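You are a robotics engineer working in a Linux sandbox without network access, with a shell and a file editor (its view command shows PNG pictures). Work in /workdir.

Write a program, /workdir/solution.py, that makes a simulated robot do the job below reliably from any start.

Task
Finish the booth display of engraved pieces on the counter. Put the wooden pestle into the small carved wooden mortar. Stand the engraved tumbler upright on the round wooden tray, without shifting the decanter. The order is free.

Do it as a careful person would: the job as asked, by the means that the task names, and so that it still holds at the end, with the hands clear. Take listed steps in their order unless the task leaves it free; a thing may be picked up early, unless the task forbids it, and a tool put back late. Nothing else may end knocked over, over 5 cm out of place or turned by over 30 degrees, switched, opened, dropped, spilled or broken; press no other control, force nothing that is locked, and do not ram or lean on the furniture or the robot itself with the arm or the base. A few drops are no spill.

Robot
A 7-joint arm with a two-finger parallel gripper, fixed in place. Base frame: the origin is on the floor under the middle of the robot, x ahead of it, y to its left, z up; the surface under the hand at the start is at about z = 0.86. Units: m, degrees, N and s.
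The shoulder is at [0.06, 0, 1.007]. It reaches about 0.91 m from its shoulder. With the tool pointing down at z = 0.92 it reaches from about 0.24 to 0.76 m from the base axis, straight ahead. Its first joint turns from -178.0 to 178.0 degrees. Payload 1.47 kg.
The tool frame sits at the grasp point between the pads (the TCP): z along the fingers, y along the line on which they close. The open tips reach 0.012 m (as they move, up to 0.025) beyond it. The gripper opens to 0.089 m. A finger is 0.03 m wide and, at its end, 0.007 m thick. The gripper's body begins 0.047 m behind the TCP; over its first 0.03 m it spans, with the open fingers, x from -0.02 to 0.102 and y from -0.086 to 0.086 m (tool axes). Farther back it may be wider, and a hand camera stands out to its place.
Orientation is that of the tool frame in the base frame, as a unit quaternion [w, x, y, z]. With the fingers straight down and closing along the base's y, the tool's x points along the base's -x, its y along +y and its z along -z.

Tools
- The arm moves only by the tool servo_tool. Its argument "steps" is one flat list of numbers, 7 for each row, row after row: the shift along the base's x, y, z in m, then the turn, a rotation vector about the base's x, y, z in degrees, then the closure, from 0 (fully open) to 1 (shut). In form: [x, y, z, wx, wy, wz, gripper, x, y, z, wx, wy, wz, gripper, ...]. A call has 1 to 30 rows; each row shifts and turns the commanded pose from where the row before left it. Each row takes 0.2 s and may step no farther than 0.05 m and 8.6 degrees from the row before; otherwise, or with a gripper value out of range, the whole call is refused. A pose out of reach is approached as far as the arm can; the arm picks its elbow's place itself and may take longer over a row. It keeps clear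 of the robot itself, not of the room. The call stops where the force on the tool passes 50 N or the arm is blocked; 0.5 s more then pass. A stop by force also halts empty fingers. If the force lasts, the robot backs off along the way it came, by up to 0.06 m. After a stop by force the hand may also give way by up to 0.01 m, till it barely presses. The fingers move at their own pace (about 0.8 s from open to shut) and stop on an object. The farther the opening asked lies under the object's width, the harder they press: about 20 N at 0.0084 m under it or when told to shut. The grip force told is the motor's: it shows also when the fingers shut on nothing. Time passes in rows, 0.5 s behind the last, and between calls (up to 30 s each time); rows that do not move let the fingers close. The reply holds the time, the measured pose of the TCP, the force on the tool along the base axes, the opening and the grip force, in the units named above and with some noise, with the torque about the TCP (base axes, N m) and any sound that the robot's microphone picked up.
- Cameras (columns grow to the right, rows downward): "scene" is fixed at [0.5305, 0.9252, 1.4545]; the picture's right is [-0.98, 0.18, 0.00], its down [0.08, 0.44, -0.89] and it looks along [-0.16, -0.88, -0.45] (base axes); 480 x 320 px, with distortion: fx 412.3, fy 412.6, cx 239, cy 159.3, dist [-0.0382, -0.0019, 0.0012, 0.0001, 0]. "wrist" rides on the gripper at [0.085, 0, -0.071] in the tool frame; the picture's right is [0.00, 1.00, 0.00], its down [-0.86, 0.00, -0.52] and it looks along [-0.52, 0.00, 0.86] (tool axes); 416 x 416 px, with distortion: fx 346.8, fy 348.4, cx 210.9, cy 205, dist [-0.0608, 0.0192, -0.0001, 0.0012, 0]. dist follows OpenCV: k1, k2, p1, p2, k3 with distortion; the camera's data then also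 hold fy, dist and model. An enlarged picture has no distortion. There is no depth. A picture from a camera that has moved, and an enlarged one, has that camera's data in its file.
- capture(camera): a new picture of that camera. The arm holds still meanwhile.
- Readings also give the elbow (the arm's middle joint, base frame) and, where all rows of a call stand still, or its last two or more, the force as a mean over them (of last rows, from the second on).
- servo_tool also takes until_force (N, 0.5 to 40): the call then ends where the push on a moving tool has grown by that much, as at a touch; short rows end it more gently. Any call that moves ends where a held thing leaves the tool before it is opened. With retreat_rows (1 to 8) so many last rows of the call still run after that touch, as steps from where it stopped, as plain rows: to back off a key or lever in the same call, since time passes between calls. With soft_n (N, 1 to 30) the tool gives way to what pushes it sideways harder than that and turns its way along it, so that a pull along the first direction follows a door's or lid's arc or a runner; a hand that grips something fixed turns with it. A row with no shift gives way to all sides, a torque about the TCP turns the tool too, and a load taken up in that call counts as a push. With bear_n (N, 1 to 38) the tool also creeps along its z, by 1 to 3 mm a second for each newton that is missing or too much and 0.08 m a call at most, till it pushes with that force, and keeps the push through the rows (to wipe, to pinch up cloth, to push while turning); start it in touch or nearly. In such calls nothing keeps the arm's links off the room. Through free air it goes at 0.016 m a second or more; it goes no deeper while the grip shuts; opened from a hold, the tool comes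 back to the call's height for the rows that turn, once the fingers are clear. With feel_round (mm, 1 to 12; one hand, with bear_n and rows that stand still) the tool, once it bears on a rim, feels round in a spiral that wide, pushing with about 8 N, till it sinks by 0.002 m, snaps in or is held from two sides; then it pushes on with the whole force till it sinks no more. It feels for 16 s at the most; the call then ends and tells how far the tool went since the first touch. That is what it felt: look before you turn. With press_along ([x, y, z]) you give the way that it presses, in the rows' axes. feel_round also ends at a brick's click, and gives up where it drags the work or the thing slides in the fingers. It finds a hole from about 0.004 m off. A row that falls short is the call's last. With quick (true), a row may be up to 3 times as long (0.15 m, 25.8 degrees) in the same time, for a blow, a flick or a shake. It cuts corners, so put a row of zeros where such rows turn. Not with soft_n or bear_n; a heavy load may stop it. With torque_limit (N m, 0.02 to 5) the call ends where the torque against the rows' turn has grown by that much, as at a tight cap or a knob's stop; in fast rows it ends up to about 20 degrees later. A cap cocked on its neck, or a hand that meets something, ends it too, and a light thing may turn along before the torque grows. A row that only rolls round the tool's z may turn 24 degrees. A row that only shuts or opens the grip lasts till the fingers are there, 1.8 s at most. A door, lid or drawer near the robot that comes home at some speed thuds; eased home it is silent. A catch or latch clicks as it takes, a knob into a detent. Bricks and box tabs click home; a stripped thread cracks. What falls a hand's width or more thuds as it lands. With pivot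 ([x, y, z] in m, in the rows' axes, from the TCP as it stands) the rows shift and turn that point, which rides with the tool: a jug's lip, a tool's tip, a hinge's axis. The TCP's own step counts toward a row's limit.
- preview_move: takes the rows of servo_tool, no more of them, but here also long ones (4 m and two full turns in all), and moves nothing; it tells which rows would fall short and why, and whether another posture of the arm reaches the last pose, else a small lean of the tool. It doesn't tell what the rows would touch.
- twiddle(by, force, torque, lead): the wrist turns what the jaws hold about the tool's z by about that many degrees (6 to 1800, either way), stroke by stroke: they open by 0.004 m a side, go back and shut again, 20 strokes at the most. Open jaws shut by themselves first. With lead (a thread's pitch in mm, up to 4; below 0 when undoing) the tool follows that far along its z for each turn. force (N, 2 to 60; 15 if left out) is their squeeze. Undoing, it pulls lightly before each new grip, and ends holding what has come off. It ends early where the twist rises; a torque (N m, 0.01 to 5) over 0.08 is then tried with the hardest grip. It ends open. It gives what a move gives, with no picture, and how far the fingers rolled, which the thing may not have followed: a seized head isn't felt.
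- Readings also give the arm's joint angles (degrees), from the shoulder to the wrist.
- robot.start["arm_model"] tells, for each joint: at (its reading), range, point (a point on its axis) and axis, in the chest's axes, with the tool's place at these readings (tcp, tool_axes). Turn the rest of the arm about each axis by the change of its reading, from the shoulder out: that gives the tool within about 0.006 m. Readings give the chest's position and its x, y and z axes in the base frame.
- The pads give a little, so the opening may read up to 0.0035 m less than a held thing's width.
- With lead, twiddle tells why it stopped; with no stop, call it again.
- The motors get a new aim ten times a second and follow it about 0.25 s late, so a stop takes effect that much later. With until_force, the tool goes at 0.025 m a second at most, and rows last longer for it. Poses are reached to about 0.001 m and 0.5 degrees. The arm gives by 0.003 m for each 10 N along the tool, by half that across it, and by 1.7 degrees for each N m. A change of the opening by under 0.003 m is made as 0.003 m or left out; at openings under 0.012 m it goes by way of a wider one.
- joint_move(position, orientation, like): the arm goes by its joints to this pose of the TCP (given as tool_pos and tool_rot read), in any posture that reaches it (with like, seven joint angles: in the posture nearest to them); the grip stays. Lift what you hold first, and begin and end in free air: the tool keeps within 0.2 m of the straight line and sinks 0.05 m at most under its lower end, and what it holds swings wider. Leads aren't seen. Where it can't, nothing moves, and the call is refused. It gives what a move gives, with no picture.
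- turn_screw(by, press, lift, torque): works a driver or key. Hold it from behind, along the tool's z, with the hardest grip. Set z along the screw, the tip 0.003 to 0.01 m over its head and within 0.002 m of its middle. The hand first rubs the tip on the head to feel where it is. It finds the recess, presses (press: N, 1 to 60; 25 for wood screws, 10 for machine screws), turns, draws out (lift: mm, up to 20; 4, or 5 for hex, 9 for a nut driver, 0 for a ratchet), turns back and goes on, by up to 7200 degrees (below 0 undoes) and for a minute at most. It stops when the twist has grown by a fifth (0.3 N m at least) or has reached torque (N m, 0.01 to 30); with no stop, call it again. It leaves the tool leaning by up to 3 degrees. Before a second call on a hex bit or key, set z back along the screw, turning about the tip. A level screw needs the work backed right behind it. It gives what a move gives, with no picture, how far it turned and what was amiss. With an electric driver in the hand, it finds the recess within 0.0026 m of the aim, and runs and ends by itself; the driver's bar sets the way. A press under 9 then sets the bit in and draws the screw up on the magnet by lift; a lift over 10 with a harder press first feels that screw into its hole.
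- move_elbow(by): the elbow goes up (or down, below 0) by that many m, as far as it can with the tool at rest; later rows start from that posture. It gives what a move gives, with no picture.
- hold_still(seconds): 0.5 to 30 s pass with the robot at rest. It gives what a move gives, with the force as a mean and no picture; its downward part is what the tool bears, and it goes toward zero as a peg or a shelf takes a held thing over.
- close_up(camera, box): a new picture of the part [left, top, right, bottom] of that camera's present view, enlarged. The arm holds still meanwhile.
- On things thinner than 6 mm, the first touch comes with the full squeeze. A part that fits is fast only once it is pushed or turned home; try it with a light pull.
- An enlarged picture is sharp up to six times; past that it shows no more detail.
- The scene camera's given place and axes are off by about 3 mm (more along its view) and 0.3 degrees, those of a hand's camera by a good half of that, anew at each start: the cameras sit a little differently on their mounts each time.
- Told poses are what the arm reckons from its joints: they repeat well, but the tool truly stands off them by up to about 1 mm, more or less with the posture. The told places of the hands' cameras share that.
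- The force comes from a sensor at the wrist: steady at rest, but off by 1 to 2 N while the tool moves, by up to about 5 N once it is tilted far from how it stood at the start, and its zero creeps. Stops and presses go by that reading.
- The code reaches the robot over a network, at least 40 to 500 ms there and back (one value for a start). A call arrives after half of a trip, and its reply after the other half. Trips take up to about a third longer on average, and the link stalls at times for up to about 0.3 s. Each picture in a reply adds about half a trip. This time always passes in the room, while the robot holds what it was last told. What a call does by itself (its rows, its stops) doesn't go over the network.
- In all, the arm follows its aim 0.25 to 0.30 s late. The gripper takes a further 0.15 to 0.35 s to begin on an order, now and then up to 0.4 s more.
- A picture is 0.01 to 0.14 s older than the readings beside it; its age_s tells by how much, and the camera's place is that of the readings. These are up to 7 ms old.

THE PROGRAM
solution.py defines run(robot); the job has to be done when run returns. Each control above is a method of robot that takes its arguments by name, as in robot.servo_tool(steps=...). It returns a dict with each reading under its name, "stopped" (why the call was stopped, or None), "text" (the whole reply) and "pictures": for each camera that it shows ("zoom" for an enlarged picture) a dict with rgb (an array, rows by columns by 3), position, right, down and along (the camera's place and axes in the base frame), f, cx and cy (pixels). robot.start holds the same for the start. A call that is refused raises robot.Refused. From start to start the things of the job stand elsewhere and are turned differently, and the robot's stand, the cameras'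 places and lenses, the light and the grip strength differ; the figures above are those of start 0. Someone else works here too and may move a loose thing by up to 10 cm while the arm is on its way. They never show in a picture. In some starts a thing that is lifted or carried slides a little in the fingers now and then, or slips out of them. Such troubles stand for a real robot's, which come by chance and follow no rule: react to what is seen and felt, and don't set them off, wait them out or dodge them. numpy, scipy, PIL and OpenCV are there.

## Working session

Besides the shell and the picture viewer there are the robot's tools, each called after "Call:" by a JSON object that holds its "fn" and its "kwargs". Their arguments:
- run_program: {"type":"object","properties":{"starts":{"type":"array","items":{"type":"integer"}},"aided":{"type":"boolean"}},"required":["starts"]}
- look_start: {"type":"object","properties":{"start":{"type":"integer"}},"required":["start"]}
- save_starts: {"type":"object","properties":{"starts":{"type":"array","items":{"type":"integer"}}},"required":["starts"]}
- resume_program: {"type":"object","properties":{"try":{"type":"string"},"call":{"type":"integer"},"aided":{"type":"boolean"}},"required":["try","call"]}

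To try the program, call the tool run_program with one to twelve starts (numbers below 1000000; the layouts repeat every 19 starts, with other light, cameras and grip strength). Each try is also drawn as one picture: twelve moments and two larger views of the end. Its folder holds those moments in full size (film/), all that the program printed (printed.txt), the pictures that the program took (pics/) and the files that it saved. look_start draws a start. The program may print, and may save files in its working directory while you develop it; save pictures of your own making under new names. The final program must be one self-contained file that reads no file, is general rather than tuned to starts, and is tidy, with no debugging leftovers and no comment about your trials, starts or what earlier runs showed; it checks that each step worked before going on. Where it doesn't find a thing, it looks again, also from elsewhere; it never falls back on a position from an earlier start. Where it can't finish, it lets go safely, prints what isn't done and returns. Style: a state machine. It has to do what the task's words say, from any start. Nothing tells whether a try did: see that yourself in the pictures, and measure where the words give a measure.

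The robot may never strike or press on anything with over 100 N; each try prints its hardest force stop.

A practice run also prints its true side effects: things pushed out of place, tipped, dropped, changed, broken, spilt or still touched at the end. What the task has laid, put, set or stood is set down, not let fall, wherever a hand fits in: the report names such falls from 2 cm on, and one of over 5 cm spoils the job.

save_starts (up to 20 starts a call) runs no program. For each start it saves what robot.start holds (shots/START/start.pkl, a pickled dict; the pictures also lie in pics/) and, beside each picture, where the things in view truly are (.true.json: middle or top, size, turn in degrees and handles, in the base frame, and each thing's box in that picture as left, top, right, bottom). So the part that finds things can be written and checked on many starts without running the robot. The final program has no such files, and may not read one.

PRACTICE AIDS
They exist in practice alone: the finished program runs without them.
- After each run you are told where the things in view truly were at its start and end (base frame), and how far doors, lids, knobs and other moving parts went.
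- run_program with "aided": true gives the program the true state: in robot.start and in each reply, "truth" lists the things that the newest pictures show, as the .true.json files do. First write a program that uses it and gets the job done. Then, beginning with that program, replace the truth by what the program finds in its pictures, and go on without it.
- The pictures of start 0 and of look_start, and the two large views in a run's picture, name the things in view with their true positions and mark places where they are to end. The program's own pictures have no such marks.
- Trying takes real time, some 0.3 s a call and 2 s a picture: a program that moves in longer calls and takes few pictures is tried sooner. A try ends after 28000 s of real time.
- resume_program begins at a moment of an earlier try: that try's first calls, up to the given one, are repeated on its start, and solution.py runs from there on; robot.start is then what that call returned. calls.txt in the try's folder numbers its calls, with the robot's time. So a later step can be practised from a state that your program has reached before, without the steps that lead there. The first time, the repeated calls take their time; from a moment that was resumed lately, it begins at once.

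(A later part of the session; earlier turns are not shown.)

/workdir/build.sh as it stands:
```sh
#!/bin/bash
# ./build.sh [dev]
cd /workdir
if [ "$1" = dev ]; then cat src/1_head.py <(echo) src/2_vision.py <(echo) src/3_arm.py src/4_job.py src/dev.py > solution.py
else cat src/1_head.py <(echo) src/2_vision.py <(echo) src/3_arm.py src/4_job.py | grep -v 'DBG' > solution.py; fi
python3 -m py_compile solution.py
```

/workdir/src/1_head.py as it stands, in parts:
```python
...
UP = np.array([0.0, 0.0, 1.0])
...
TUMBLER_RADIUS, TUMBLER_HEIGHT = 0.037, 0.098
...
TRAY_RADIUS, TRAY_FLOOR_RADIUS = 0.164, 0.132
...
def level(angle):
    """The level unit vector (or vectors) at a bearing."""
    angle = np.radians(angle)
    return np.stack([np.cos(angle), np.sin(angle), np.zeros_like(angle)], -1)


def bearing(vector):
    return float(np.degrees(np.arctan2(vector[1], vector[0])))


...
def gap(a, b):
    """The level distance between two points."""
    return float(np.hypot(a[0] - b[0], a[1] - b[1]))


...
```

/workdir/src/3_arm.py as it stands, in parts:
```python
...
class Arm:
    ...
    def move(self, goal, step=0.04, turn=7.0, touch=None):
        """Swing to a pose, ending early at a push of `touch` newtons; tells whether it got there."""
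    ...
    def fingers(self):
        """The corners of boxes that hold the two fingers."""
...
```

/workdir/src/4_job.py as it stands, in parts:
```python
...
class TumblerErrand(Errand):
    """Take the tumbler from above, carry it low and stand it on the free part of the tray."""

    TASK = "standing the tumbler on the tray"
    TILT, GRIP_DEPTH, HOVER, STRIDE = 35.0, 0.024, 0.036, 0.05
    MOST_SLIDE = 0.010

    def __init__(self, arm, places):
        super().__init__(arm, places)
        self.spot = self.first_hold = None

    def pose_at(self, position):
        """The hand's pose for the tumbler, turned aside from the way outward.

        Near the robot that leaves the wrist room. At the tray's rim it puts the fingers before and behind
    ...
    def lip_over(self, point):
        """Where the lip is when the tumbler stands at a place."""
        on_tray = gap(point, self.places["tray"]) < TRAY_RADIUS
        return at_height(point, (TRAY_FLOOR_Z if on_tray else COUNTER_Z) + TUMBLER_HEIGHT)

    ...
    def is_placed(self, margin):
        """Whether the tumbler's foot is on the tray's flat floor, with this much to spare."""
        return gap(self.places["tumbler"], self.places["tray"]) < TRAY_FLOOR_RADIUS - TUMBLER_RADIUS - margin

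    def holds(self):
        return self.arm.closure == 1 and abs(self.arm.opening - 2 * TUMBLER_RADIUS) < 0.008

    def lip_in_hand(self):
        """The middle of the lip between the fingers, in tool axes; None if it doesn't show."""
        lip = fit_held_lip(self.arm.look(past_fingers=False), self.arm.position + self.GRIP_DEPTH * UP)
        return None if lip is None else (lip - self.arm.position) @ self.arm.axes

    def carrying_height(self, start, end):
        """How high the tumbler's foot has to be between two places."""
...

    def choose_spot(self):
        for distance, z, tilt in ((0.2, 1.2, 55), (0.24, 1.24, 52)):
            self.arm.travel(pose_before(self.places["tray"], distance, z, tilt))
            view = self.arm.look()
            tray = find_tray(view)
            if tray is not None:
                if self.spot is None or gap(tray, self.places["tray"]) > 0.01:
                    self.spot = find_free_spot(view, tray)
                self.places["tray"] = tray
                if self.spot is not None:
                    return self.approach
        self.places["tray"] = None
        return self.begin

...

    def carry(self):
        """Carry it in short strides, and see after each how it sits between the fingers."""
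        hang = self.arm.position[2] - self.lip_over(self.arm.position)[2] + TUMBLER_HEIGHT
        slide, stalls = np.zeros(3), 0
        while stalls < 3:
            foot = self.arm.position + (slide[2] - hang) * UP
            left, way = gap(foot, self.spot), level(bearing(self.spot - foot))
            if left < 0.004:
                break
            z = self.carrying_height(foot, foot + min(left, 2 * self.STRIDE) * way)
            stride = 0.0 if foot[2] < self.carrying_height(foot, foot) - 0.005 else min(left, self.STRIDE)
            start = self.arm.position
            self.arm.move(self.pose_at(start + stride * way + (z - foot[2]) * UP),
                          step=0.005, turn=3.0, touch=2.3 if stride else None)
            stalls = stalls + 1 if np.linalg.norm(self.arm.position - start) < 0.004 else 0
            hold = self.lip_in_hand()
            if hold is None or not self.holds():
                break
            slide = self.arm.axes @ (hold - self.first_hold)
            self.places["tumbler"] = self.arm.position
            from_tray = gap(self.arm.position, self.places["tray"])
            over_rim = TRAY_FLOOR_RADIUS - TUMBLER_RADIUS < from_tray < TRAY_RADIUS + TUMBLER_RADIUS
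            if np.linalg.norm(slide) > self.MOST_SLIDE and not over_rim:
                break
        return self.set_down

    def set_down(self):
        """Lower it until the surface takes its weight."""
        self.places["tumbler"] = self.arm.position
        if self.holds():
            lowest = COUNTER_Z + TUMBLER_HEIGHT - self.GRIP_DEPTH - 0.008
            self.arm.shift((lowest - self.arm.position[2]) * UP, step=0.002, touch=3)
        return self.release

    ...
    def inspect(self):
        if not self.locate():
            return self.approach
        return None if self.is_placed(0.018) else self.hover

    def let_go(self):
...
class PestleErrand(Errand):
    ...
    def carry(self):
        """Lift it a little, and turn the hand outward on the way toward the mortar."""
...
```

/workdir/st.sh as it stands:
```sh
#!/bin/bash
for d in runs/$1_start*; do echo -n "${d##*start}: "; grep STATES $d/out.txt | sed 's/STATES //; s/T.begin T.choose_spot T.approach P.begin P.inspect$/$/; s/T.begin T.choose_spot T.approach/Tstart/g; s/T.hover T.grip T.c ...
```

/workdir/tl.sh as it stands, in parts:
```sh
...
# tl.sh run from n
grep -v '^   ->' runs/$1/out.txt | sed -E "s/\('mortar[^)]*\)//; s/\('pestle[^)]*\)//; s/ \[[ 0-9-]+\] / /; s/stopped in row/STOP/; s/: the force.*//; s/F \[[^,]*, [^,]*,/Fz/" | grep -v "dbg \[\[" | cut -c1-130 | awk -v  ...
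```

Call:
{"fn": "run_program", "kwargs": {"starts": [19,20,23,24,26,27,30], "aided": true}}

```text
start 19: the program ran to its end; ended at 242 s after 142 calls; force stops 0; side effects: none; picture: runs/015_start19/film.png
truly, at the start (base frame, m): wooden pestle middle [0.289, 0.27, 0.872], turned -90.0 degrees; wooden mortar middle [0.673, 0.22, 0.912], turned -41.0 degrees; engraved tumbler middle [0.317, 0.1, 0.909], turned 73.0 degrees; wooden tray top [0.745, -0.097, 0.872], turned -90.0 degrees; wooden coaster middle [0.52, -0.13, 0.862], turned -87.0 degrees; glass tile middle [0.525, -0.275, 0.862], turned -92.0 degrees; slate coaster middle [0.518, 0.01, 0.862], turned -92.0 degrees
truly, at the end (base frame, m): wooden pestle middle [0.659, 0.216, 0.953], turned 41.0 degrees; wooden mortar middle [0.673, 0.22, 0.912], turned -41.0 degrees; engraved tumbler middle [0.693, -0.077, 0.921], turned -7.0 degrees; wooden tray top [0.745, -0.097, 0.872], turned -90.0 degrees; star stencil middle [0.535, 0.18, 0.86], turned -87.0 degrees; slate coaster middle [0.518, 0.01, 0.862], turned -92.0 degrees; heart stencil middle [0.53, 0.315, 0.86], turned -94.0 degrees; wooden coaster middle [0.52, -0.13, 0.862], turned -87.0 degrees; air plant middle [0.691, 0.449, 1.011], turned -90.0 degrees
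truly, parts that move: second string upper planter turns from 0 (shut) to 12 (open) degrees: 0 at the start, 0 to 0 on the way, 0 at the end; red turn button turns from 0 (shut) to 90 (open) degrees: -0 at the start, -0 to -0 on the way, -0 at the end; first string lower planter turns from 0 (shut) to 12 (open) degrees: 0 at the start, 0 to 0 on the way, 0 at the end; second string lower planter turns from 0 (shut) to 12 (open) degrees: 0 at the start, 0 to 0 on the way, 0 at the end; top left drawer unit drawer slides from 0 (shut) to 475 (open) mm: 0 at the start, 0 to 0 on the way, 0 at the end; left counter cupboard door turns from 0 (shut) to 108 (open) degrees: 0 at the start, 0 to 0 on the way, 0 at the end
drop in ('face_mortar', 1) 0.42 z 1.009 [([0.544, 0.181, 0.872], 111.0, 90)] 0.0
Done: standing the tumbler on the tray.
Done: putting the pestle into the mortar.

start 20: the program ran to its end; ended at 253 s after 119 calls; force stops 0; side effects: none; picture: runs/015_start20/film.png
truly, at the start (base frame, m): wooden pestle middle [0.049, 0.431, 0.872], turned -45.0 degrees; wooden mortar middle [0.355, 0.657, 0.912], turned 56.0 degrees; engraved tumbler middle [0.37, 0.269, 0.909], turned -20.0 degrees; wooden tray top [0.631, 0.494, 0.872], turned -45.0 degrees
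truly, at the end (base frame, m): wooden pestle middle [0.347, 0.644, 0.953], turned 145.0 degrees; wooden mortar middle [0.355, 0.657, 0.912], turned 56.0 degrees; engraved tumbler middle [0.588, 0.468, 0.921], turned -104.0 degrees; wooden tray top [0.631, 0.494, 0.872], turned -45.0 degrees; slate coaster middle [0.394, 0.409, 0.862], turned -47.0 degrees; star stencil middle [0.281, 0.536, 0.86], turned -43.0 degrees; heart stencil middle [0.187, 0.633, 0.86], turned -49.0 degrees; wooden coaster middle [0.495, 0.311, 0.862], turned -42.0 degrees
truly, parts that move: red turn button turns from 0 (shut) to 90 (open) degrees: -0 at the start, -0 to -0 on the way, -0 at the end; first string upper planter turns from 0 (shut) to 12 (open) degrees: -0 at the start, -0 to -0 on the way, -0 at the end; first string lowest planter turns from 0 (shut) to 12 (open) degrees: 0 at the start, 0 to 0 on the way, 0 at the end; first string lower planter turns from 0 (shut) to 12 (open) degrees: 0 at the start, 0 to 0 on the way, 0 at the end; second string lower planter turns from 0 (shut) to 12 (open) degrees: 0 at the start, 0 to 0 on the way, 0 at the end; top left drawer unit drawer slides from 0 (shut) to 475 (open) mm: 0 at the start, 0 to 0 on the way, 0 at the end; left counter cupboard door turns from 0 (shut) to 108 (open) degrees: 0 at the start, 0 to 0 on the way, 0 at the end
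drop in ('face_mortar', 1) 0.65 z 1.038 [([0.304, 0.56, 0.872], 148.0, 90)] 0.0
Done: standing the tumbler on the tray.
Done: putting the pestle into the mortar.

start 23: the program ran to its end; ended at 253 s after 121 calls; force stops 0; side effects: none; picture: runs/015_start23/film.png
truly, at the start (base frame, m): wooden pestle middle [0.084, 0.395, 0.872], turned -45.0 degrees; wooden mortar middle [0.366, 0.608, 0.912], turned -31.0 degrees; engraved tumbler middle [0.414, 0.227, 0.909], turned 70.0 degrees; wooden tray top [0.666, 0.458, 0.872], turned -45.0 degrees; star stencil middle [0.322, 0.506, 0.86], turned -42.0 degrees; slate coaster middle [0.43, 0.374, 0.862], turned -47.0 degrees; heart stencil middle [0.223, 0.598, 0.86], turned -49.0 degrees
truly, at the end (base frame, m): wooden pestle middle [0.362, 0.593, 0.953], turned 165.0 degrees; wooden mortar middle [0.366, 0.608, 0.912], turned -31.0 degrees; engraved tumbler middle [0.623, 0.433, 0.921], turned -10.0 degrees; wooden tray top [0.666, 0.458, 0.872], turned -45.0 degrees; star stencil middle [0.322, 0.506, 0.86], turned -41.0 degrees; slate coaster middle [0.43, 0.374, 0.862], turned -47.0 degrees; heart stencil middle [0.223, 0.598, 0.86], turned -49.0 degrees
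truly, parts that move: first string upper planter turns from 0 (shut) to 12 (open) degrees: -0 at the start, -0 to -0 on the way, -0 at the end; red turn button turns from 0 (shut) to 90 (open) degrees: -0 at the start, -0 to -0 on the way, -0 at the end; first string lowest planter turns from 0 (shut) to 12 (open) degrees: 0 at the start, 0 to 0 on the way, 0 at the end; first string lower planter turns from 0 (shut) to 12 (open) degrees: 0 at the start, 0 to 0 on the way, 0 at the end; second string lower planter turns from 0 (shut) to 12 (open) degrees: 0 at the start, 0 to 0 on the way, 0 at the end; top left drawer unit drawer slides from 0 (shut) to 475 (open) mm: 0 at the start, 0 to 0 on the way, 0 at the end; left counter cupboard door turns from 0 (shut) to 108 (open) degrees: 0 at the start, 0 to 0 on the way, 0 at the end
drop in ('face_mortar', 1) 0.55 z 1.026 [([0.317, 0.502, 0.872], 149.0, 90)] 0.0
Done: standing the tumbler on the tray.
Done: putting the pestle into the mortar.

start 24: the program ran to its end; ended at 241 s after 133 calls; force stops 0; side effects: none; picture: runs/015_start24/film.png
truly, at the start (base frame, m): wooden pestle middle [0.289, 0.27, 0.872], turned -90.0 degrees; wooden mortar middle [0.651, 0.201, 0.912], turned 4.0 degrees; engraved tumbler middle [0.373, 0.047, 0.909], turned -126.0 degrees; wooden tray top [0.745, -0.097, 0.872], turned -90.0 degrees; slate coaster middle [0.518, 0.01, 0.862], turned -92.0 degrees; wooden coaster middle [0.52, -0.13, 0.862], turned -87.0 degrees; glass tile middle [0.525, -0.275, 0.862], turned -92.0 degrees
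truly, at the end (base frame, m): wooden pestle middle [0.638, 0.194, 0.953], turned 121.0 degrees; wooden mortar middle [0.651, 0.201, 0.912], turned 4.0 degrees; engraved tumbler middle [0.7, -0.077, 0.921], turned 151.0 degrees; star stencil middle [0.534, 0.18, 0.86], turned -87.0 degrees; slate coaster middle [0.518, 0.01, 0.862], turned -92.0 degrees; heart stencil middle [0.53, 0.315, 0.86], turned -94.0 degrees; wooden coaster middle [0.52, -0.13, 0.862], turned -87.0 degrees
truly, parts that move: first string upper planter turns from 0 (shut) to 12 (open) degrees: -0 at the start, -0 to -0 on the way, -0 at the end; red turn button turns from 0 (shut) to 90 (open) degrees: -0 at the start, -0 to -0 on the way, -0 at the end; first string lower planter turns from 0 (shut) to 12 (open) degrees: 0 at the start, 0 to 0 on the way, 0 at the end; second string lowest planter turns from 0 (shut) to 12 (open) degrees: 0 at the start, 0 to 0 on the way, 0 at the end; second string lower planter turns from 0 (shut) to 12 (open) degrees: 0 at the start, 0 to 0 on the way, 0 at the end; top left drawer unit drawer slides from 0 (shut) to 475 (open) mm: 0 at the start, 0 to 0 on the way, 0 at the end; left counter cupboard door turns from 0 (shut) to 108 (open) degrees: 0 at the start, 0 to 0 on the way, 0 at the end
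drop in ('face_mortar', 1) 0.47 z 1.016 [([0.552, 0.164, 0.872], 104.0, 90)] 0.0
Done: standing the tumbler on the tray.
Done: putting the pestle into the mortar.

start 26: the program ran to its end; ended at 212 s after 134 calls; force stops 0; side effects: none; picture: runs/015_start26/film.png
truly, at the start (base frame, m): wooden pestle middle [0.389, 0.27, 0.872], turned -90.0 degrees; wooden mortar middle [0.81, 0.328, 0.912], turned -90.0 degrees; engraved tumbler middle [0.426, -0.107, 0.909], turned 75.0 degrees; wooden tray top [0.845, -0.097, 0.872], turned -90.0 degrees; heart stencil middle [0.63, 0.315, 0.86], turned -94.0 degrees
truly, at the end (base frame, m): wooden pestle middle [0.796, 0.322, 0.953], turned 100.0 degrees; wooden mortar middle [0.81, 0.328, 0.912], turned -90.0 degrees; engraved tumbler middle [0.791, -0.093, 0.921], turned -3.0 degrees; wooden tray top [0.845, -0.097, 0.872], turned -90.0 degrees; star stencil middle [0.635, 0.18, 0.86], turned -87.0 degrees; slate coaster middle [0.618, 0.01, 0.862], turned -92.0 degrees; heart stencil middle [0.63, 0.315, 0.86], turned -94.0 degrees
truly, parts that move: first string upper planter turns from 0 (shut) to 12 (open) degrees: -0 at the start, -0 to -0 on the way, -0 at the end; first string lowest planter turns from 0 (shut) to 12 (open) degrees: 0 at the start, 0 to 0 on the way, 0 at the end; first string lower planter turns from 0 (shut) to 12 (open) degrees: 0 at the start, 0 to 0 on the way, 0 at the end; second string lower planter turns from 0 (shut) to 12 (open) degrees: 0 at the start, 0 to 0 on the way, 0 at the end; top left drawer unit drawer slides from 0 (shut) to 475 (open) mm: 0 at the start, 0 to 0 on the way, 0 at the end; left counter cupboard door turns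 from 0 (shut) to 108 (open) degrees: 0 at the start, 0 to 0 on the way, 0 at the end
drop in ('face_mortar', 1) 0.64 z 1.037 [([0.679, 0.274, 0.872], 121.0, 90)] 0.0
Done: standing the tumbler on the tray.
Done: putting the pestle into the mortar.

start 27: the program ran to its end; ended at 218 s after 127 calls; force stops 0; side effects: none; picture: runs/015_start27/film.png
truly, at the start (base frame, m): wooden pestle middle [0.049, 0.431, 0.872], turned -45.0 degrees; wooden mortar middle [0.262, 0.719, 0.912], turned 148.0 degrees; engraved tumbler middle [0.288, 0.292, 0.909], turned 12.0 degrees; wooden tray top [0.631, 0.494, 0.872], turned -45.0 degrees
truly, at the end (base frame, m): wooden pestle middle [0.258, 0.705, 0.953], turned 151.0 degrees; wooden mortar middle [0.262, 0.719, 0.912], turned 148.0 degrees; engraved tumbler middle [0.592, 0.463, 0.921], turned -67.0 degrees; wooden tray top [0.631, 0.494, 0.872], turned -45.0 degrees; star stencil middle [0.286, 0.541, 0.86], turned -42.0 degrees; slate coaster middle [0.395, 0.409, 0.862], turned -47.0 degrees; heart stencil middle [0.188, 0.633, 0.86], turned -49.0 degrees
truly, parts that move: red turn button turns from 0 (shut) to 90 (open) degrees: -0 at the start, -0 to -0 on the way, -0 at the end; first string upper planter turns from 0 (shut) to 12 (open) degrees: -0 at the start, -0 to -0 on the way, -0 at the end; first string lowest planter turns from 0 (shut) to 12 (open) degrees: 0 at the start, 0 to 0 on the way, 0 at the end; first string lower planter turns from 0 (shut) to 12 (open) degrees: 0 at the start, 0 to 0 on the way, 0 at the end; second string lower planter turns from 0 (shut) to 12 (open) degrees: 0 at the start, 0 to 0 on the way, 0 at the end; top left drawer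 unit drawer slides from 0 (shut) to 475 (open) mm: 0 at the start, 0 to 0 on the way, 0 at the end; left counter cupboard door turns from 0 (shut) to 108 (open) degrees: 0 at the start, 0 to 0 on the way, 0 at the end
drop in ('face_mortar', 1) 0.64 z 1.038 [([0.229, 0.606, 0.872], 167.0, 90)] 0.0
Done: standing the tumbler on the tray.
Done: putting the pestle into the mortar.

start 30: the program ran to its end; ended at 245 s after 132 calls; force stops 0; side effects: none; picture: runs/015_start30/film.png
truly, at the start (base frame, m): wooden pestle middle [0.013, 0.466, 0.872], turned -45.0 degrees; wooden mortar middle [0.266, 0.709, 0.912], turned 155.0 degrees; engraved tumbler middle [0.189, 0.393, 0.909], turned -121.0 degrees; wooden tray top [0.595, 0.529, 0.872], turned -45.0 degrees; slate coaster middle [0.359, 0.444, 0.862], turned -47.0 degrees; wooden coaster middle [0.459, 0.347, 0.862], turned -42.0 degrees; star stencil middle [0.251, 0.576, 0.86], turned -42.0 degrees
truly, at the end (base frame, m): wooden pestle middle [0.262, 0.694, 0.953], turned 155.0 degrees; wooden mortar middle [0.266, 0.709, 0.912], turned 155.0 degrees; engraved tumbler middle [0.551, 0.507, 0.921], turned 164.0 degrees; wooden tray top [0.595, 0.529, 0.872], turned -45.0 degrees; slate coaster middle [0.359, 0.444, 0.862], turned -47.0 degrees; star stencil middle [0.249, 0.578, 0.86], turned -41.0 degrees; heart stencil middle [0.152, 0.668, 0.86], turned -49.0 degrees; wooden coaster middle [0.459, 0.347, 0.862], turned -42.0 degrees
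truly, parts that move: red turn button turns from 0 (shut) to 90 (open) degrees: -0 at the start, -0 to -0 on the way, -0 at the end; first string upper planter turns from 0 (shut) to 12 (open) degrees: -0 at the start, -0 to -0 on the way, -0 at the end; second string upper planter turns from 0 (shut) to 12 (open) degrees: 0 at the start, 0 to 0 on the way, 0 at the end; first string lower planter turns from 0 (shut) to 12 (open) degrees: 0 at the start, 0 to 0 on the way, 0 at the end; second string lowest planter turns from 0 (shut) to 12 (open) degrees: 0 at the start, 0 to 0 on the way, 0 at the end; second string lower planter turns from 0 (shut) to 12 (open) degrees: 0 at the start, 0 to 0 on the way, 0 at the end; top left drawer unit drawer slides from 0 (shut) to 475 (open) mm: 0 at the start, 0 to 0 on the way, 0 at the end; left counter cupboard door turns from 0 (shut) to 108 (open) degrees: 0 at the start, 0 to 0 on the way, 0 at the end
drop in ('insert', 1) 0.91 z 1.081 [([0.262, 0.595, 0.872], -29.0, 90)] 0.0
Done: standing the tumbler on the tray.
Done: putting the pestle into the mortar.
```

```bash
cd /workdir && ./st.sh 015 | sed 's/P\.//g' | cut -c1-250; for d in runs/012_* runs/013_* runs/014_* runs/015_*; do awk -v d=${d#runs/} '/^T.carry/{f=1} /^T.set_down/{f=0} f&&/ w 0/{n++; if(/stopped/){print d, $0}} END{}' $d/out.txt; done | sed -E 's/ \[[ 0-9-]+\] / /; s/: the force.*//' | cut -c1-150
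```

```text
19: Tstart T.hover T.approach TRIP TRIP Pstart PAIM grip carry face_mortar recover inspect PAIM grip lay_down recover inspect PAIM PUT $
20: Tstart TRIP Pstart PAIM grip carry face_mortar recover inspect PAIM grip lay_down recover inspect PAIM PUT $
23: Tstart TRIP Pstart PAIM grip carry face_mortar recover inspect PAIM grip lay_down recover inspect PAIM PUT $
24: Tstart TRIP Pstart PAIM grip carry face_mortar recover inspect approach PAIM grip lay_down recover inspect PAIM PUT $
26: Tstart TRIP Pstart PAIM grip carry face_mortar recover inspect PAIM grip lay_down recover inspect PAIM PUT $
27: Tstart TRIP Pstart PAIM grip carry face_mortar recover inspect PAIM grip lay_down recover inspect PAIM PUT $
30: Tstart TRIP Pstart PAIM grip carry face_mortar insert recover inspect PAIM grip lay_down recover inspect PAIM PUT $
012_start21     84.5 [0.6768, -0.1404, 0.968] -13 35 F [0.0, 0.4, -0.3] w 0.0744 0.0 stopped in row 4
012_start25     52.0 [0.5166, 0.4068, 0.979] 103 35 F [0.7, -0.1, 0.5] w 0.0745 0.0 stopped in row 10
012_start25     57.0 [0.5394, 0.4287, 0.9915] 74 35 F [-0.7, 0.0, 0.3] w 0.0737 0.7 stopped in row 15
012_start34     55.2 [0.5846, 0.4361, 0.9808] 43 35 F [-0.4, -0.1, 0.0] w 0.0733 0.1 stopped in row 15
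013_start23     106.7 [0.6209, 0.4273, 0.9684] 37 35 F [0.4, 0.6, 0.3] w 0.0728 0.1 stopped in row 4
013_start27     36.7 [0.3115, 0.3045, 0.9528] 121 35 F [0.0, 0.2, -3.3] w 0.0715 25.2 stopped in row 8
013_start27     67.7 [0.4849, 0.3894, 0.9668] 126 35 F [-0.5, -0.6, 0.2] w 0.0744 0.6 stopped in row 10
014_start25     36.2 [0.3752, 0.2899, 0.9548] 128 35 F [0.8, 1.1, 0.0] w 0.0749 0.5 stopped in row 11
014_start25     54.2 [0.4488, 0.3516, 0.9696] 127 35 F [0.0, 0.1, -3.2] w 0.0718 21.3 stopped in row 11
015_start19     49.6 [0.4243, 0.0749, 0.9524] 69 35 F [1.3, -0.3, 0.3] w 0.0742 0.2 stopped in row 11
```

```bash
cd /workdir && python3 - <<'E'
p='src/4_job.py'; s=open(p).read()
old=s[s.index('    def carry(self):\n        """Carry it in short strides'):s.index('    def set_down(self):')]
new='''    def carry(self):
        """Carry it in short strides, and see after each how it sits between the fingers.

        If it has slid, it is set down to be taken anew, though not on the tray's rim.
        """
        hang = self.arm.position[2] - self.lip_over(self.arm.position)[2] + TUMBLER_HEIGHT
        slide, stalls = np.zeros(3), 0
        for _ in range(self.MOST_STRIDES):
            start = self.arm.position
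            foot = start + (slide[2] - hang) * UP
            left, way = gap(foot, self.spot), level(bearing(self.spot - foot))
            if left < 0.004 or stalls == 3:
                break
            lift = self.carrying_height(foot, foot + min(left, 2 * self.STRIDE) * way) - foot[2]
            if foot[2] < self.carrying_height(foot, foot) - 0.005:
                self.arm.move(self.pose_at(start + lift * UP), step=0.005, turn=3.0)
            else:
                goal = start + min(left, self.STRIDE) * way + lift * UP
                self.arm.move(self.pose_at(goal), step=0.005, turn=3.0, touch=2.3)
            stalls = stalls + 1 if np.linalg.norm(self.arm.position - start) < 0.004 else 0
            hold = self.lip_in_hand()
            if hold is None or not self.holds():
                break
            slide = self.arm.axes @ (hold - self.first_hold)
            if np.linalg.norm(slide) > self.MOST_SLIDE and not self.is_over_rim(self.arm.position):
                break
        self.was_blocked = stalls == 3
        return self.set_down

'''
s=s.replace(old,new)
s=s.replace('''    MOST_SLIDE = 0.010
''','''    MOST_SLIDE, MOST_STRIDES = 0.010, 30
''')
s=s.replace('''        self.spot = self.first_hold = None
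''','''        self.spot = self.first_hold = None
        self.was_blocked = False
''')
s=s.replace('''    def holds(self):
        return self.arm.closure == 1 and abs(self.arm.opening - 2 * TUMBLER_RADIUS)''','''    def is_over_rim(self, point):
        return TRAY_FLOOR_RADIUS - TUMBLER_RADIUS < gap(point, self.places["tray"]) < TRAY_RADIUS + TUMBLER_RADIUS

    def holds(self):
        return self.arm.closure == 1 and abs(self.arm.opening - 2 * TUMBLER_RADIUS)''')
s=s.replace('''        return None if self.is_placed(0.018) else self.hover
''','''        if self.is_placed(0.018):
            return None
        return self.choose_spot if self.was_blocked else self.hover
''')
s=s.replace('''    def choose_spot(self):
''','''    def choose_spot(self):
        """Look at the tray from near by, for its place and for room beside the decanter."""
        self.was_blocked = False
''')
open(p,'w').write(s)
E
./build.sh dev
```

```text
(no output)
```

Call:
{"fn": "run_program", "kwargs": {"starts": [100,101,102,103,104,105,106,107,108,109,110,111]}}

```text
start 100: the program ran to its end; ended at 222 s after 118 calls; force stops 0; side effects: none; picture: runs/016_start100/film.png
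truly, at the start (base frame, m): wooden pestle middle [0.289, 0.27, 0.872], turned -90.0 degrees; wooden mortar middle [0.651, 0.201, 0.912], turned 4.0 degrees; engraved tumbler middle [0.378, 0.055, 0.909], turned -126.0 degrees; wooden tray top [0.745, -0.097, 0.872], turned -90.0 degrees; heart stencil middle [0.53, 0.315, 0.86], turned -94.0 degrees; star stencil middle [0.535, 0.18, 0.86], turned -87.0 degrees; diamond stencil middle [0.535, 0.45, 0.86], turned -88.0 degrees; air plant middle [0.691, 0.449, 1.011], turned -90.0 degrees
truly, at the end (base frame, m): wooden pestle middle [0.637, 0.196, 0.953], turned 110.0 degrees; wooden mortar middle [0.651, 0.201, 0.912], turned 4.0 degrees; engraved tumbler middle [0.693, -0.089, 0.921], turned 149.0 degrees; wooden tray top [0.745, -0.097, 0.872], turned -90.0 degrees; star stencil middle [0.535, 0.18, 0.86], turned -87.0 degrees; slate coaster middle [0.518, 0.01, 0.862], turned -92.0 degrees; heart stencil middle [0.53, 0.315, 0.86], turned -94.0 degrees; wooden coaster middle [0.52, -0.13, 0.862], turned -87.0 degrees
truly, parts that move: first string upper planter turns from 0 (shut) to 12 (open) degrees: -0 at the start, -0 to -0 on the way, -0 at the end; red turn button turns from 0 (shut) to 90 (open) degrees: -0 at the start, -0 to -0 on the way, -0 at the end; first string lowest planter turns from 0 (shut) to 12 (open) degrees: 0 at the start, 0 to 0 on the way, 0 at the end; first string lower planter turns from 0 (shut) to 12 (open) degrees: 0 at the start, 0 to 0 on the way, 0 at the end; second string lower planter turns from 0 (shut) to 12 (open) degrees: 0 at the start, 0 to 0 on the way, 0 at the end; top left drawer unit drawer slides from 0 (shut) to 475 (open) mm: 0 at the start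, 0 to 0 on the way, 0 at the end; left counter cupboard door turns from 0 (shut) to 108 (open) degrees: 0 at the start, 0 to 0 on the way, 0 at the end
Done: standing the tumbler on the tray.
Done: putting the pestle into the mortar.

start 101: the program ran to its end; ended at 153 s after 85 calls; force stops 0; side effects: none; picture: runs/016_start101/film.png
truly, at the start (base frame, m): wooden pestle middle [0.049, 0.431, 0.872], turned -45.0 degrees; wooden mortar middle [0.351, 0.688, 0.912], turned -132.0 degrees; engraved tumbler middle [0.3, 0.229, 0.909], turned 87.0 degrees; wooden tray top [0.631, 0.494, 0.872], turned -45.0 degrees; heart stencil middle [0.187, 0.633, 0.86], turned -49.0 degrees; star stencil middle [0.286, 0.541, 0.86], turned -42.0 degrees; diamond stencil middle [0.095, 0.732, 0.86], turned -43.0 degrees
truly, at the end (base frame, m): wooden pestle middle [0.345, 0.675, 0.952], turned 163.0 degrees; wooden mortar middle [0.351, 0.688, 0.912], turned -132.0 degrees; engraved tumbler middle [0.586, 0.472, 0.921], turned -7.0 degrees; wooden tray top [0.631, 0.494, 0.872], turned -45.0 degrees; star stencil middle [0.286, 0.541, 0.86], turned -42.0 degrees; slate coaster middle [0.394, 0.409, 0.862], turned -47.0 degrees; heart stencil middle [0.187, 0.633, 0.86], turned -49.0 degrees; wooden coaster middle [0.495, 0.311, 0.862], turned -42.0 degrees
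truly, parts that move: red turn button turns from 0 (shut) to 90 (open) degrees: -0 at the start, -0 to -0 on the way, -0 at the end; first string upper planter turns from 0 (shut) to 12 (open) degrees: -0 at the start, -0 to -0 on the way, -0 at the end; first string lowest planter turns from 0 (shut) to 12 (open) degrees: 0 at the start, 0 to 0 on the way, 0 at the end; first string lower planter turns from 0 (shut) to 12 (open) degrees: 0 at the start, 0 to 0 on the way, 0 at the end; second string lower planter turns from 0 (shut) to 12 (open) degrees: 0 at the start, 0 to 0 on the way, 0 at the end; top left drawer unit drawer slides from 0 (shut) to 475 (open) mm: 0 at the start, 0 to 0 on the way, 0 at the end; left counter cupboard door turns from 0 (shut) to 108 (open) degrees: 0 at the start, 0 to 0 on the way, 0 at the end
Done: standing the tumbler on the tray.
Done: putting the pestle into the mortar.

start 102: the program ran to its end; ended at 139 s after 90 calls; force stops 0; side effects: none; picture: runs/016_start102/film.png
truly, at the start (base frame, m): wooden pestle middle [0.389, 0.27, 0.872], turned -90.0 degrees; wooden mortar middle [0.81, 0.328, 0.912], turned -90.0 degrees; engraved tumbler middle [0.426, -0.107, 0.909], turned 75.0 degrees; wooden tray top [0.845, -0.097, 0.872], turned -90.0 degrees; wooden coaster middle [0.62, -0.13, 0.862], turned -87.0 degrees; slate coaster middle [0.618, 0.01, 0.862], turned -92.0 degrees
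truly, at the end (base frame, m): wooden pestle middle [0.796, 0.32, 0.954], turned 103.0 degrees; wooden mortar middle [0.81, 0.328, 0.912], turned -90.0 degrees; engraved tumbler middle [0.775, -0.092, 0.921], turned -7.0 degrees; wooden tray top [0.845, -0.097, 0.872], turned -90.0 degrees; star stencil middle [0.635, 0.18, 0.86], turned -87.0 degrees; slate coaster middle [0.618, 0.01, 0.862], turned -92.0 degrees; heart stencil middle [0.63, 0.315, 0.86], turned -94.0 degrees
truly, parts that move: first string upper planter turns from 0 (shut) to 12 (open) degrees: -0 at the start, -0 to -0 on the way, -0 at the end; red turn button turns from 0 (shut) to 90 (open) degrees: -0 at the start, -0 to -0 on the way, -0 at the end; first string lowest planter turns from 0 (shut) to 12 (open) degrees: 0 at the start, 0 to 0 on the way, 0 at the end; first string lower planter turns from 0 (shut) to 12 (open) degrees: 0 at the start, 0 to 0 on the way, 0 at the end; second string lower planter turns from 0 (shut) to 12 (open) degrees: 0 at the start, 0 to 0 on the way, 0 at the end; top left drawer unit drawer slides from 0 (shut) to 475 (open) mm: 0 at the start, 0 to 0 on the way, 0 at the end; left counter cupboard door turns from 0 (shut) to 108 (open) degrees: 0 at the start, 0 to 0 on the way, 0 at the end
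Done: standing the tumbler on the tray.
Done: putting the pestle into the mortar.

start 103: the program ran to its end; ended at 159 s after 85 calls; force stops 0; side effects: none; picture: runs/016_start103/film.png
truly, at the start (base frame, m): wooden pestle middle [0.049, 0.431, 0.872], turned -45.0 degrees; wooden mortar middle [0.262, 0.719, 0.912], turned 148.0 degrees; engraved tumbler middle [0.288, 0.292, 0.909], turned 12.0 degrees; wooden tray top [0.631, 0.494, 0.872], turned -45.0 degrees; slate coaster middle [0.394, 0.409, 0.862], turned -47.0 degrees; wooden coaster middle [0.495, 0.311, 0.862], turned -42.0 degrees
truly, at the end (base frame, m): wooden pestle middle [0.26, 0.704, 0.953], turned 162.0 degrees; wooden mortar middle [0.262, 0.719, 0.912], turned 148.0 degrees; engraved tumbler middle [0.59, 0.464, 0.921], turned -67.0 degrees; wooden tray top [0.631, 0.494, 0.872], turned -45.0 degrees; star stencil middle [0.286, 0.541, 0.86], turned -42.0 degrees; slate coaster middle [0.394, 0.409, 0.862], turned -47.0 degrees; heart stencil middle [0.187, 0.633, 0.86], turned -49.0 degrees
truly, parts that move: red turn button turns from 0 (shut) to 90 (open) degrees: -0 at the start, -0 to -0 on the way, -0 at the end; first string lower planter turns from 0 (shut) to 12 (open) degrees: 0 at the start, 0 to 0 on the way, 0 at the end; second string lower planter turns from 0 (shut) to 12 (open) degrees: 0 at the start, 0 to 0 on the way, 0 at the end; top left drawer unit drawer slides from 0 (shut) to 475 (open) mm: 0 at the start, 0 to 0 on the way, 0 at the end; left counter cupboard door turns from 0 (shut) to 108 (open) degrees: 0 at the start, 0 to 0 on the way, 0 at the end; second string upper planter turns from 0 (shut) to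 12 (open) degrees: 0 at the start, 0 to 0 on the way, 0 at the end
Done: standing the tumbler on the tray.
Done: putting the pestle into the mortar.

start 104: the program ran to its end; ended at 128 s after 83 calls; force stops 0; side effects: none; picture: runs/016_start104/film.png
truly, at the start (base frame, m): wooden pestle middle [0.049, 0.431, 0.872], turned -45.0 degrees; wooden mortar middle [0.349, 0.641, 0.912], turned -90.0 degrees; engraved tumbler middle [0.258, 0.269, 0.909], turned -11.0 degrees; wooden tray top [0.631, 0.494, 0.872], turned -45.0 degrees; star stencil middle [0.286, 0.541, 0.86], turned -42.0 degrees; heart stencil middle [0.187, 0.633, 0.86], turned -49.0 degrees; slate coaster middle [0.395, 0.409, 0.862], turned -47.0 degrees; diamond stencil middle [0.095, 0.732, 0.86], turned -43.0 degrees
truly, at the end (base frame, m): wooden pestle middle [0.342, 0.626, 0.954], turned 155.0 degrees; wooden mortar middle [0.349, 0.641, 0.912], turned -90.0 degrees; engraved tumbler middle [0.593, 0.462, 0.921], turned -90.0 degrees; wooden tray top [0.631, 0.494, 0.872], turned -45.0 degrees; slate coaster middle [0.395, 0.409, 0.862], turned -47.0 degrees; star stencil middle [0.286, 0.541, 0.86], turned -42.0 degrees; heart stencil middle [0.187, 0.633, 0.86], turned -49.0 degrees; wooden coaster middle [0.495, 0.311, 0.862], turned -42.0 degrees
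truly, parts that move: red turn button turns from 0 (shut) to 90 (open) degrees: -0 at the start, -0 to -0 on the way, -0 at the end; first string upper planter turns from 0 (shut) to 12 (open) degrees: -0 at the start, -0 to -0 on the way, -0 at the end; first string lowest planter turns from 0 (shut) to 12 (open) degrees: 0 at the start, 0 to 0 on the way, 0 at the end; first string lower planter turns from 0 (shut) to 12 (open) degrees: 0 at the start, 0 to 0 on the way, 0 at the end; second string lower planter turns from 0 (shut) to 12 (open) degrees: 0 at the start, 0 to 0 on the way, 0 at the end; top left drawer unit drawer slides from 0 (shut) to 475 (open) mm: 0 at the start, 0 to 0 on the way, 0 at the end; left counter cupboard door turns from 0 (shut) to 108 (open) degrees: 0 at the start, 0 to 0 on the way, 0 at the end
Done: standing the tumbler on the tray.
Done: putting the pestle into the mortar.

start 105: the program ran to its end; ended at 166 s after 98 calls; force stops 0; side effects: none; picture: runs/016_start105/film.png
truly, at the start (base frame, m): wooden pestle middle [0.289, 0.27, 0.872], turned -90.0 degrees; wooden mortar middle [0.71, 0.328, 0.912], turned -90.0 degrees; engraved tumbler middle [0.355, 0.134, 0.909], turned -58.0 degrees; wooden tray top [0.745, -0.097, 0.872], turned -90.0 degrees
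truly, at the end (base frame, m): wooden pestle middle [0.697, 0.32, 0.954], turned 108.0 degrees; wooden mortar middle [0.71, 0.328, 0.912], turned -90.0 degrees; engraved tumbler middle [0.7, -0.077, 0.921], turned -161.0 degrees; star stencil middle [0.535, 0.18, 0.86], turned -87.0 degrees; heart stencil middle [0.53, 0.315, 0.86], turned -94.0 degrees; slate coaster middle [0.518, 0.01, 0.862], turned -92.0 degrees; air plant middle [0.691, 0.449, 1.011], turned -90.0 degrees; diamond stencil middle [0.535, 0.45, 0.86], turned -88.0 degrees
truly, parts that move: first string upper planter turns from 0 (shut) to 12 (open) degrees: -0 at the start, -0 to -0 on the way, -0 at the end; red turn button turns from 0 (shut) to 90 (open) degrees: -0 at the start, -0 to -0 on the way, -0 at the end; first string lowest planter turns from 0 (shut) to 12 (open) degrees: 0 at the start, 0 to 0 on the way, 0 at the end; first string lower planter turns from 0 (shut) to 12 (open) degrees: 0 at the start, 0 to 0 on the way, 0 at the end; second string lower planter turns from 0 (shut) to 12 (open) degrees: 0 at the start, 0 to 0 on the way, 0 at the end; top left drawer unit drawer slides from 0 (shut) to 475 (open) mm: 0 at the start, 0 to 0 on the way, 0 at the end; left counter cupboard door turns from 0 (shut) to 108 (open) degrees: 0 at the start, 0 to 0 on the way, 0 at the end
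Done: standing the tumbler on the tray.
Done: putting the pestle into the mortar.

start 106: the program ran to its end; ended at 135 s after 87 calls; force stops 0; side effects: none; picture: runs/016_start106/film.png
truly, at the start (base frame, m): wooden pestle middle [0.013, 0.466, 0.872], turned -45.0 degrees; wooden mortar middle [0.266, 0.709, 0.912], turned 155.0 degrees; engraved tumbler middle [0.189, 0.392, 0.909], turned -121.0 degrees; wooden tray top [0.595, 0.529, 0.872], turned -45.0 degrees
truly, at the end (base frame, m): wooden pestle middle [0.262, 0.693, 0.953], turned 177.0 degrees; wooden mortar middle [0.266, 0.709, 0.912], turned 155.0 degrees; engraved tumbler middle [0.548, 0.504, 0.921], turned 168.0 degrees; slate coaster middle [0.359, 0.444, 0.862], turned -47.0 degrees; star stencil middle [0.251, 0.576, 0.86], turned -42.0 degrees; heart stencil middle [0.152, 0.668, 0.86], turned -49.0 degrees; wooden coaster middle [0.46, 0.346, 0.862], turned -42.0 degrees
truly, parts that move: red turn button turns from 0 (shut) to 90 (open) degrees: -0 at the start, -0 to -0 on the way, -0 at the end; first string upper planter turns from 0 (shut) to 12 (open) degrees: -0 at the start, -0 to -0 on the way, -0 at the end; first string lowest planter turns from 0 (shut) to 12 (open) degrees: 0 at the start, 0 to 0 on the way, 0 at the end; first string lower planter turns from 0 (shut) to 12 (open) degrees: 0 at the start, 0 to 0 on the way, 0 at the end; second string lower planter turns from 0 (shut) to 12 (open) degrees: 0 at the start, 0 to 0 on the way, 0 at the end; top left drawer unit drawer slides from 0 (shut) to 475 (open) mm: 0 at the start, 0 to 0 on the way, 0 at the end; left counter cupboard door turns from 0 (shut) to 108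 (open) degrees: 0 at the start, 0 to 0 on the way, 0 at the end; second string upper planter turns from 0 (shut) to 12 (open) degrees: 0 at the start, 0 to 0 on the way, 0 at the end
Done: standing the tumbler on the tray.
Done: putting the pestle into the mortar.

start 107: the program ran to its end; ended at 137 s after 91 calls; force stops 0; side effects: none; picture: runs/016_start107/film.png
truly, at the start (base frame, m): wooden pestle middle [0.289, 0.32, 0.872], turned -90.0 degrees; wooden mortar middle [0.71, 0.378, 0.912], turned -90.0 degrees; engraved tumbler middle [0.32, 0.147, 0.909], turned -145.0 degrees; wooden tray top [0.745, -0.047, 0.872], turned -90.0 degrees; star stencil middle [0.535, 0.23, 0.86], turned -87.0 degrees; slate coaster middle [0.518, 0.06, 0.862], turned -92.0 degrees
truly, at the end (base frame, m): wooden pestle middle [0.698, 0.37, 0.953], turned 122.0 degrees; wooden mortar middle [0.71, 0.378, 0.912], turned -90.0 degrees; engraved tumbler middle [0.699, -0.022, 0.921], turned 133.0 degrees; star stencil middle [0.535, 0.23, 0.86], turned -87.0 degrees; slate coaster middle [0.518, 0.06, 0.862], turned -92.0 degrees; heart stencil middle [0.53, 0.365, 0.86], turned -94.0 degrees
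truly, parts that move: first string upper planter turns from 0 (shut) to 12 (open) degrees: -0 at the start, -0 to -0 on the way, -0 at the end; second string upper planter turns from 0 (shut) to 12 (open) degrees: 0 at the start, 0 to 0 on the way, 0 at the end; red turn button turns from 0 (shut) to 90 (open) degrees: -0 at the start, -0 to -0 on the way, -0 at the end; first string lower planter turns from 0 (shut) to 12 (open) degrees: 0 at the start, 0 to 0 on the way, 0 at the end; second string lowest planter turns from 0 (shut) to 12 (open) degrees: 0 at the start, 0 to 0 on the way, 0 at the end; second string lower planter turns from 0 (shut) to 12 (open) degrees: 0 at the start, 0 to 0 on the way, 0 at the end; top left drawer unit drawer slides from 0 (shut) to 475 (open) mm: 0 at the start, 0 to 0 on the way, 0 at the end; left counter cupboard door turns from 0 (shut) to 108 (open) degrees: 0 at the start, 0 to 0 on the way, 0 at the end
Done: standing the tumbler on the tray.
Done: putting the pestle into the mortar.

start 108: the program ran to its end; ended at 160 s after 90 calls; force stops 0; side effects: none; picture: runs/016_start108/film.png
truly, at the start (base frame, m): wooden pestle middle [0.084, 0.466, 0.872], turned -45.0 degrees; wooden mortar middle [0.394, 0.713, 0.912], turned -153.0 degrees; engraved tumbler middle [0.257, 0.268, 0.909], turned 79.0 degrees; wooden tray top [0.666, 0.529, 0.872], turned -45.0 degrees
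truly, at the end (base frame, m): wooden pestle middle [0.385, 0.7, 0.954], turned 152.0 degrees; wooden mortar middle [0.394, 0.713, 0.912], turned -153.0 degrees; engraved tumbler middle [0.616, 0.505, 0.921], turned -2.0 degrees; wooden tray top [0.666, 0.529, 0.872], turned -45.0 degrees; slate coaster middle [0.43, 0.444, 0.862], turned -47.0 degrees; star stencil middle [0.322, 0.576, 0.86], turned -42.0 degrees; heart stencil middle [0.223, 0.668, 0.86], turned -49.0 degrees; wooden coaster middle [0.53, 0.346, 0.862], turned -42.0 degrees
truly, parts that move: first string upper planter turns from 0 (shut) to 12 (open) degrees: -0 at the start, -0 to -0 on the way, -0 at the end; red turn button turns from 0 (shut) to 90 (open) degrees: -0 at the start, -0 to -0 on the way, -0 at the end; left counter cupboard door turns from 0 (shut) to 108 (open) degrees: 0 at the start, 0 to 0 on the way, 0 at the end; first string lowest planter turns from 0 (shut) to 12 (open) degrees: 0 at the start, 0 to 0 on the way, 0 at the end; first string lower planter turns from 0 (shut) to 12 (open) degrees: 0 at the start, 0 to 0 on the way, 0 at the end; second string lower planter turns from 0 (shut) to 12 (open) degrees: 0 at the start, 0 to 0 on the way, 0 at the end; top left drawer unit drawer slides from 0 (shut) to 475 (open) mm: 0 at the start, 0 to 0 on the way, 0 at the end
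Done: standing the tumbler on the tray.
Done: putting the pestle into the mortar.

start 109: the program ran to its end; ended at 155 s after 96 calls; force stops 0; side effects: none; picture: runs/016_start109/film.png
truly, at the start (base frame, m): wooden pestle middle [0.049, 0.431, 0.872], turned -45.0 degrees; wooden mortar middle [0.312, 0.668, 0.912], turned 32.0 degrees; engraved tumbler middle [0.177, 0.377, 0.909], turned 59.0 degrees; wooden tray top [0.631, 0.494, 0.872], turned -45.0 degrees; slate coaster middle [0.395, 0.409, 0.862], turned -47.0 degrees; wooden coaster middle [0.495, 0.311, 0.862], turned -42.0 degrees; star stencil middle [0.286, 0.541, 0.86], turned -42.0 degrees
truly, at the end (base frame, m): wooden pestle middle [0.307, 0.653, 0.954], turned 145.0 degrees; wooden mortar middle [0.312, 0.668, 0.912], turned 32.0 degrees; engraved tumbler middle [0.586, 0.464, 0.921], turned -28.0 degrees; star stencil middle [0.286, 0.541, 0.86], turned -42.0 degrees; slate coaster middle [0.395, 0.409, 0.862], turned -47.0 degrees; heart stencil middle [0.187, 0.633, 0.86], turned -49.0 degrees
truly, parts that move: red turn button turns from 0 (shut) to 90 (open) degrees: -0 at the start, -0 to -0 on the way, -0 at the end; first string upper planter turns from 0 (shut) to 12 (open) degrees: -0 at the start, -0 to -0 on the way, -0 at the end; first string lowest planter turns from 0 (shut) to 12 (open) degrees: 0 at the start, 0 to 0 on the way, 0 at the end; first string lower planter turns from 0 (shut) to 12 (open) degrees: 0 at the start, 0 to 0 on the way, 0 at the end; second string lower planter turns from 0 (shut) to 12 (open) degrees: 0 at the start, 0 to 0 on the way, 0 at the end; top left drawer unit drawer slides from 0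 (shut) to 475 (open) mm: 0 at the start, 0 to 0 on the way, 0 at the end; left counter cupboard door turns from 0 (shut) to 108 (open) degrees: 0 at the start, 0 to 0 on the way, 0 at the end
Done: standing the tumbler on the tray.
Done: putting the pestle into the mortar.

start 110: the program ran to its end; ended at 129 s after 84 calls; force stops 0; side effects: none; picture: runs/016_start110/film.png
truly, at the start (base frame, m): wooden pestle middle [0.049, 0.431, 0.872], turned -45.0 degrees; wooden mortar middle [0.306, 0.694, 0.912], turned 49.0 degrees; engraved tumbler middle [0.431, 0.156, 0.909], turned -53.0 degrees; wooden tray top [0.631, 0.494, 0.872], turned -45.0 degrees; star stencil middle [0.286, 0.541, 0.86], turned -42.0 degrees; slate coaster middle [0.394, 0.409, 0.862], turned -47.0 degrees; heart stencil middle [0.187, 0.633, 0.86], turned -49.0 degrees; wooden coaster middle [0.495, 0.311, 0.862], turned -42.0 degrees
truly, at the end (base frame, m): wooden pestle middle [0.302, 0.679, 0.953], turned 157.0 degrees; wooden mortar middle [0.306, 0.694, 0.912], turned 49.0 degrees; engraved tumbler middle [0.589, 0.463, 0.921], turned -116.0 degrees; wooden tray top [0.631, 0.494, 0.872], turned -45.0 degrees; star stencil middle [0.286, 0.541, 0.86], turned -42.0 degrees; slate coaster middle [0.394, 0.409, 0.862], turned -47.0 degrees; heart stencil middle [0.187, 0.633, 0.86], turned -49.0 degrees
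truly, parts that move: red turn button turns from 0 (shut) to 90 (open) degrees: -0 at the start, -0 to -0 on the way, -0 at the end; first string upper planter turns from 0 (shut) to 12 (open) degrees: -0 at the start, -0 to -0 on the way, -0 at the end; first string lowest planter turns from 0 (shut) to 12 (open) degrees: 0 at the start, 0 to 0 on the way, 0 at the end; first string lower planter turns from 0 (shut) to 12 (open) degrees: 0 at the start, 0 to 0 on the way, 0 at the end; top left drawer unit drawer slides from 0 (shut) to 475 (open) mm: 0 at the start, 0 to 0 on the way, 0 at the end; left counter cupboard door turns from 0 (shut) to 108 (open) degrees: 0 at the start, 0 to 0 on the way, 0 at the end
Done: standing the tumbler on the tray.
Done: putting the pestle into the mortar.

start 111: the program ran to its end; ended at 162 s after 90 calls; force stops 0; side effects: none; picture: runs/016_start111/film.png
truly, at the start (base frame, m): wooden pestle middle [0.013, 0.466, 0.872], turned -45.0 degrees; wooden mortar middle [0.237, 0.742, 0.912], turned -47.0 degrees; engraved tumbler middle [0.25, 0.162, 0.909], turned 3.0 degrees; wooden tray top [0.595, 0.529, 0.872], turned -45.0 degrees; wooden coaster middle [0.459, 0.347, 0.862], turned -42.0 degrees
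truly, at the end (base frame, m): wooden pestle middle [0.234, 0.727, 0.953], turned 151.0 degrees; wooden mortar middle [0.237, 0.742, 0.912], turned -47.0 degrees; engraved tumbler middle [0.554, 0.502, 0.921], turned -83.0 degrees; star stencil middle [0.251, 0.576, 0.86], turned -42.0 degrees; slate coaster middle [0.359, 0.444, 0.862], turned -47.0 degrees; heart stencil middle [0.152, 0.668, 0.86], turned -49.0 degrees
truly, parts that move: red turn button turns from 0 (shut) to 90 (open) degrees: -0 at the start, -0 to -0 on the way, -0 at the end; first string upper planter turns from 0 (shut) to 12 (open) degrees: -0 at the start, -0 to -0 on the way, -0 at the end; second string upper planter turns from 0 (shut) to 12 (open) degrees: 0 at the start, 0 to 0 on the way, 0 at the end; black turn button turns from 0 (shut) to 90 (open) degrees: 0 at the start, 0 to 0 on the way, 0 at the end; first string lowest planter turns from 0 (shut) to 12 (open) degrees: 0 at the start, 0 to 0 on the way, 0 at the end; first string lower planter turns from 0 (shut) to 12 (open) degrees: 0 at the start, 0 to 0 on the way, 0 at the end; second string lower planter turns from 0 (shut) to 12 (open) degrees: 0 at the start, 0 to 0 on the way, 0 at the end; top left drawer unit drawer slides from 0 (shut) to 475 (open) mm: 0 at the start, 0 to 0 on the way, 0 at the end
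Done: standing the tumbler on the tray.
Done: putting the pestle into the mortar.
```

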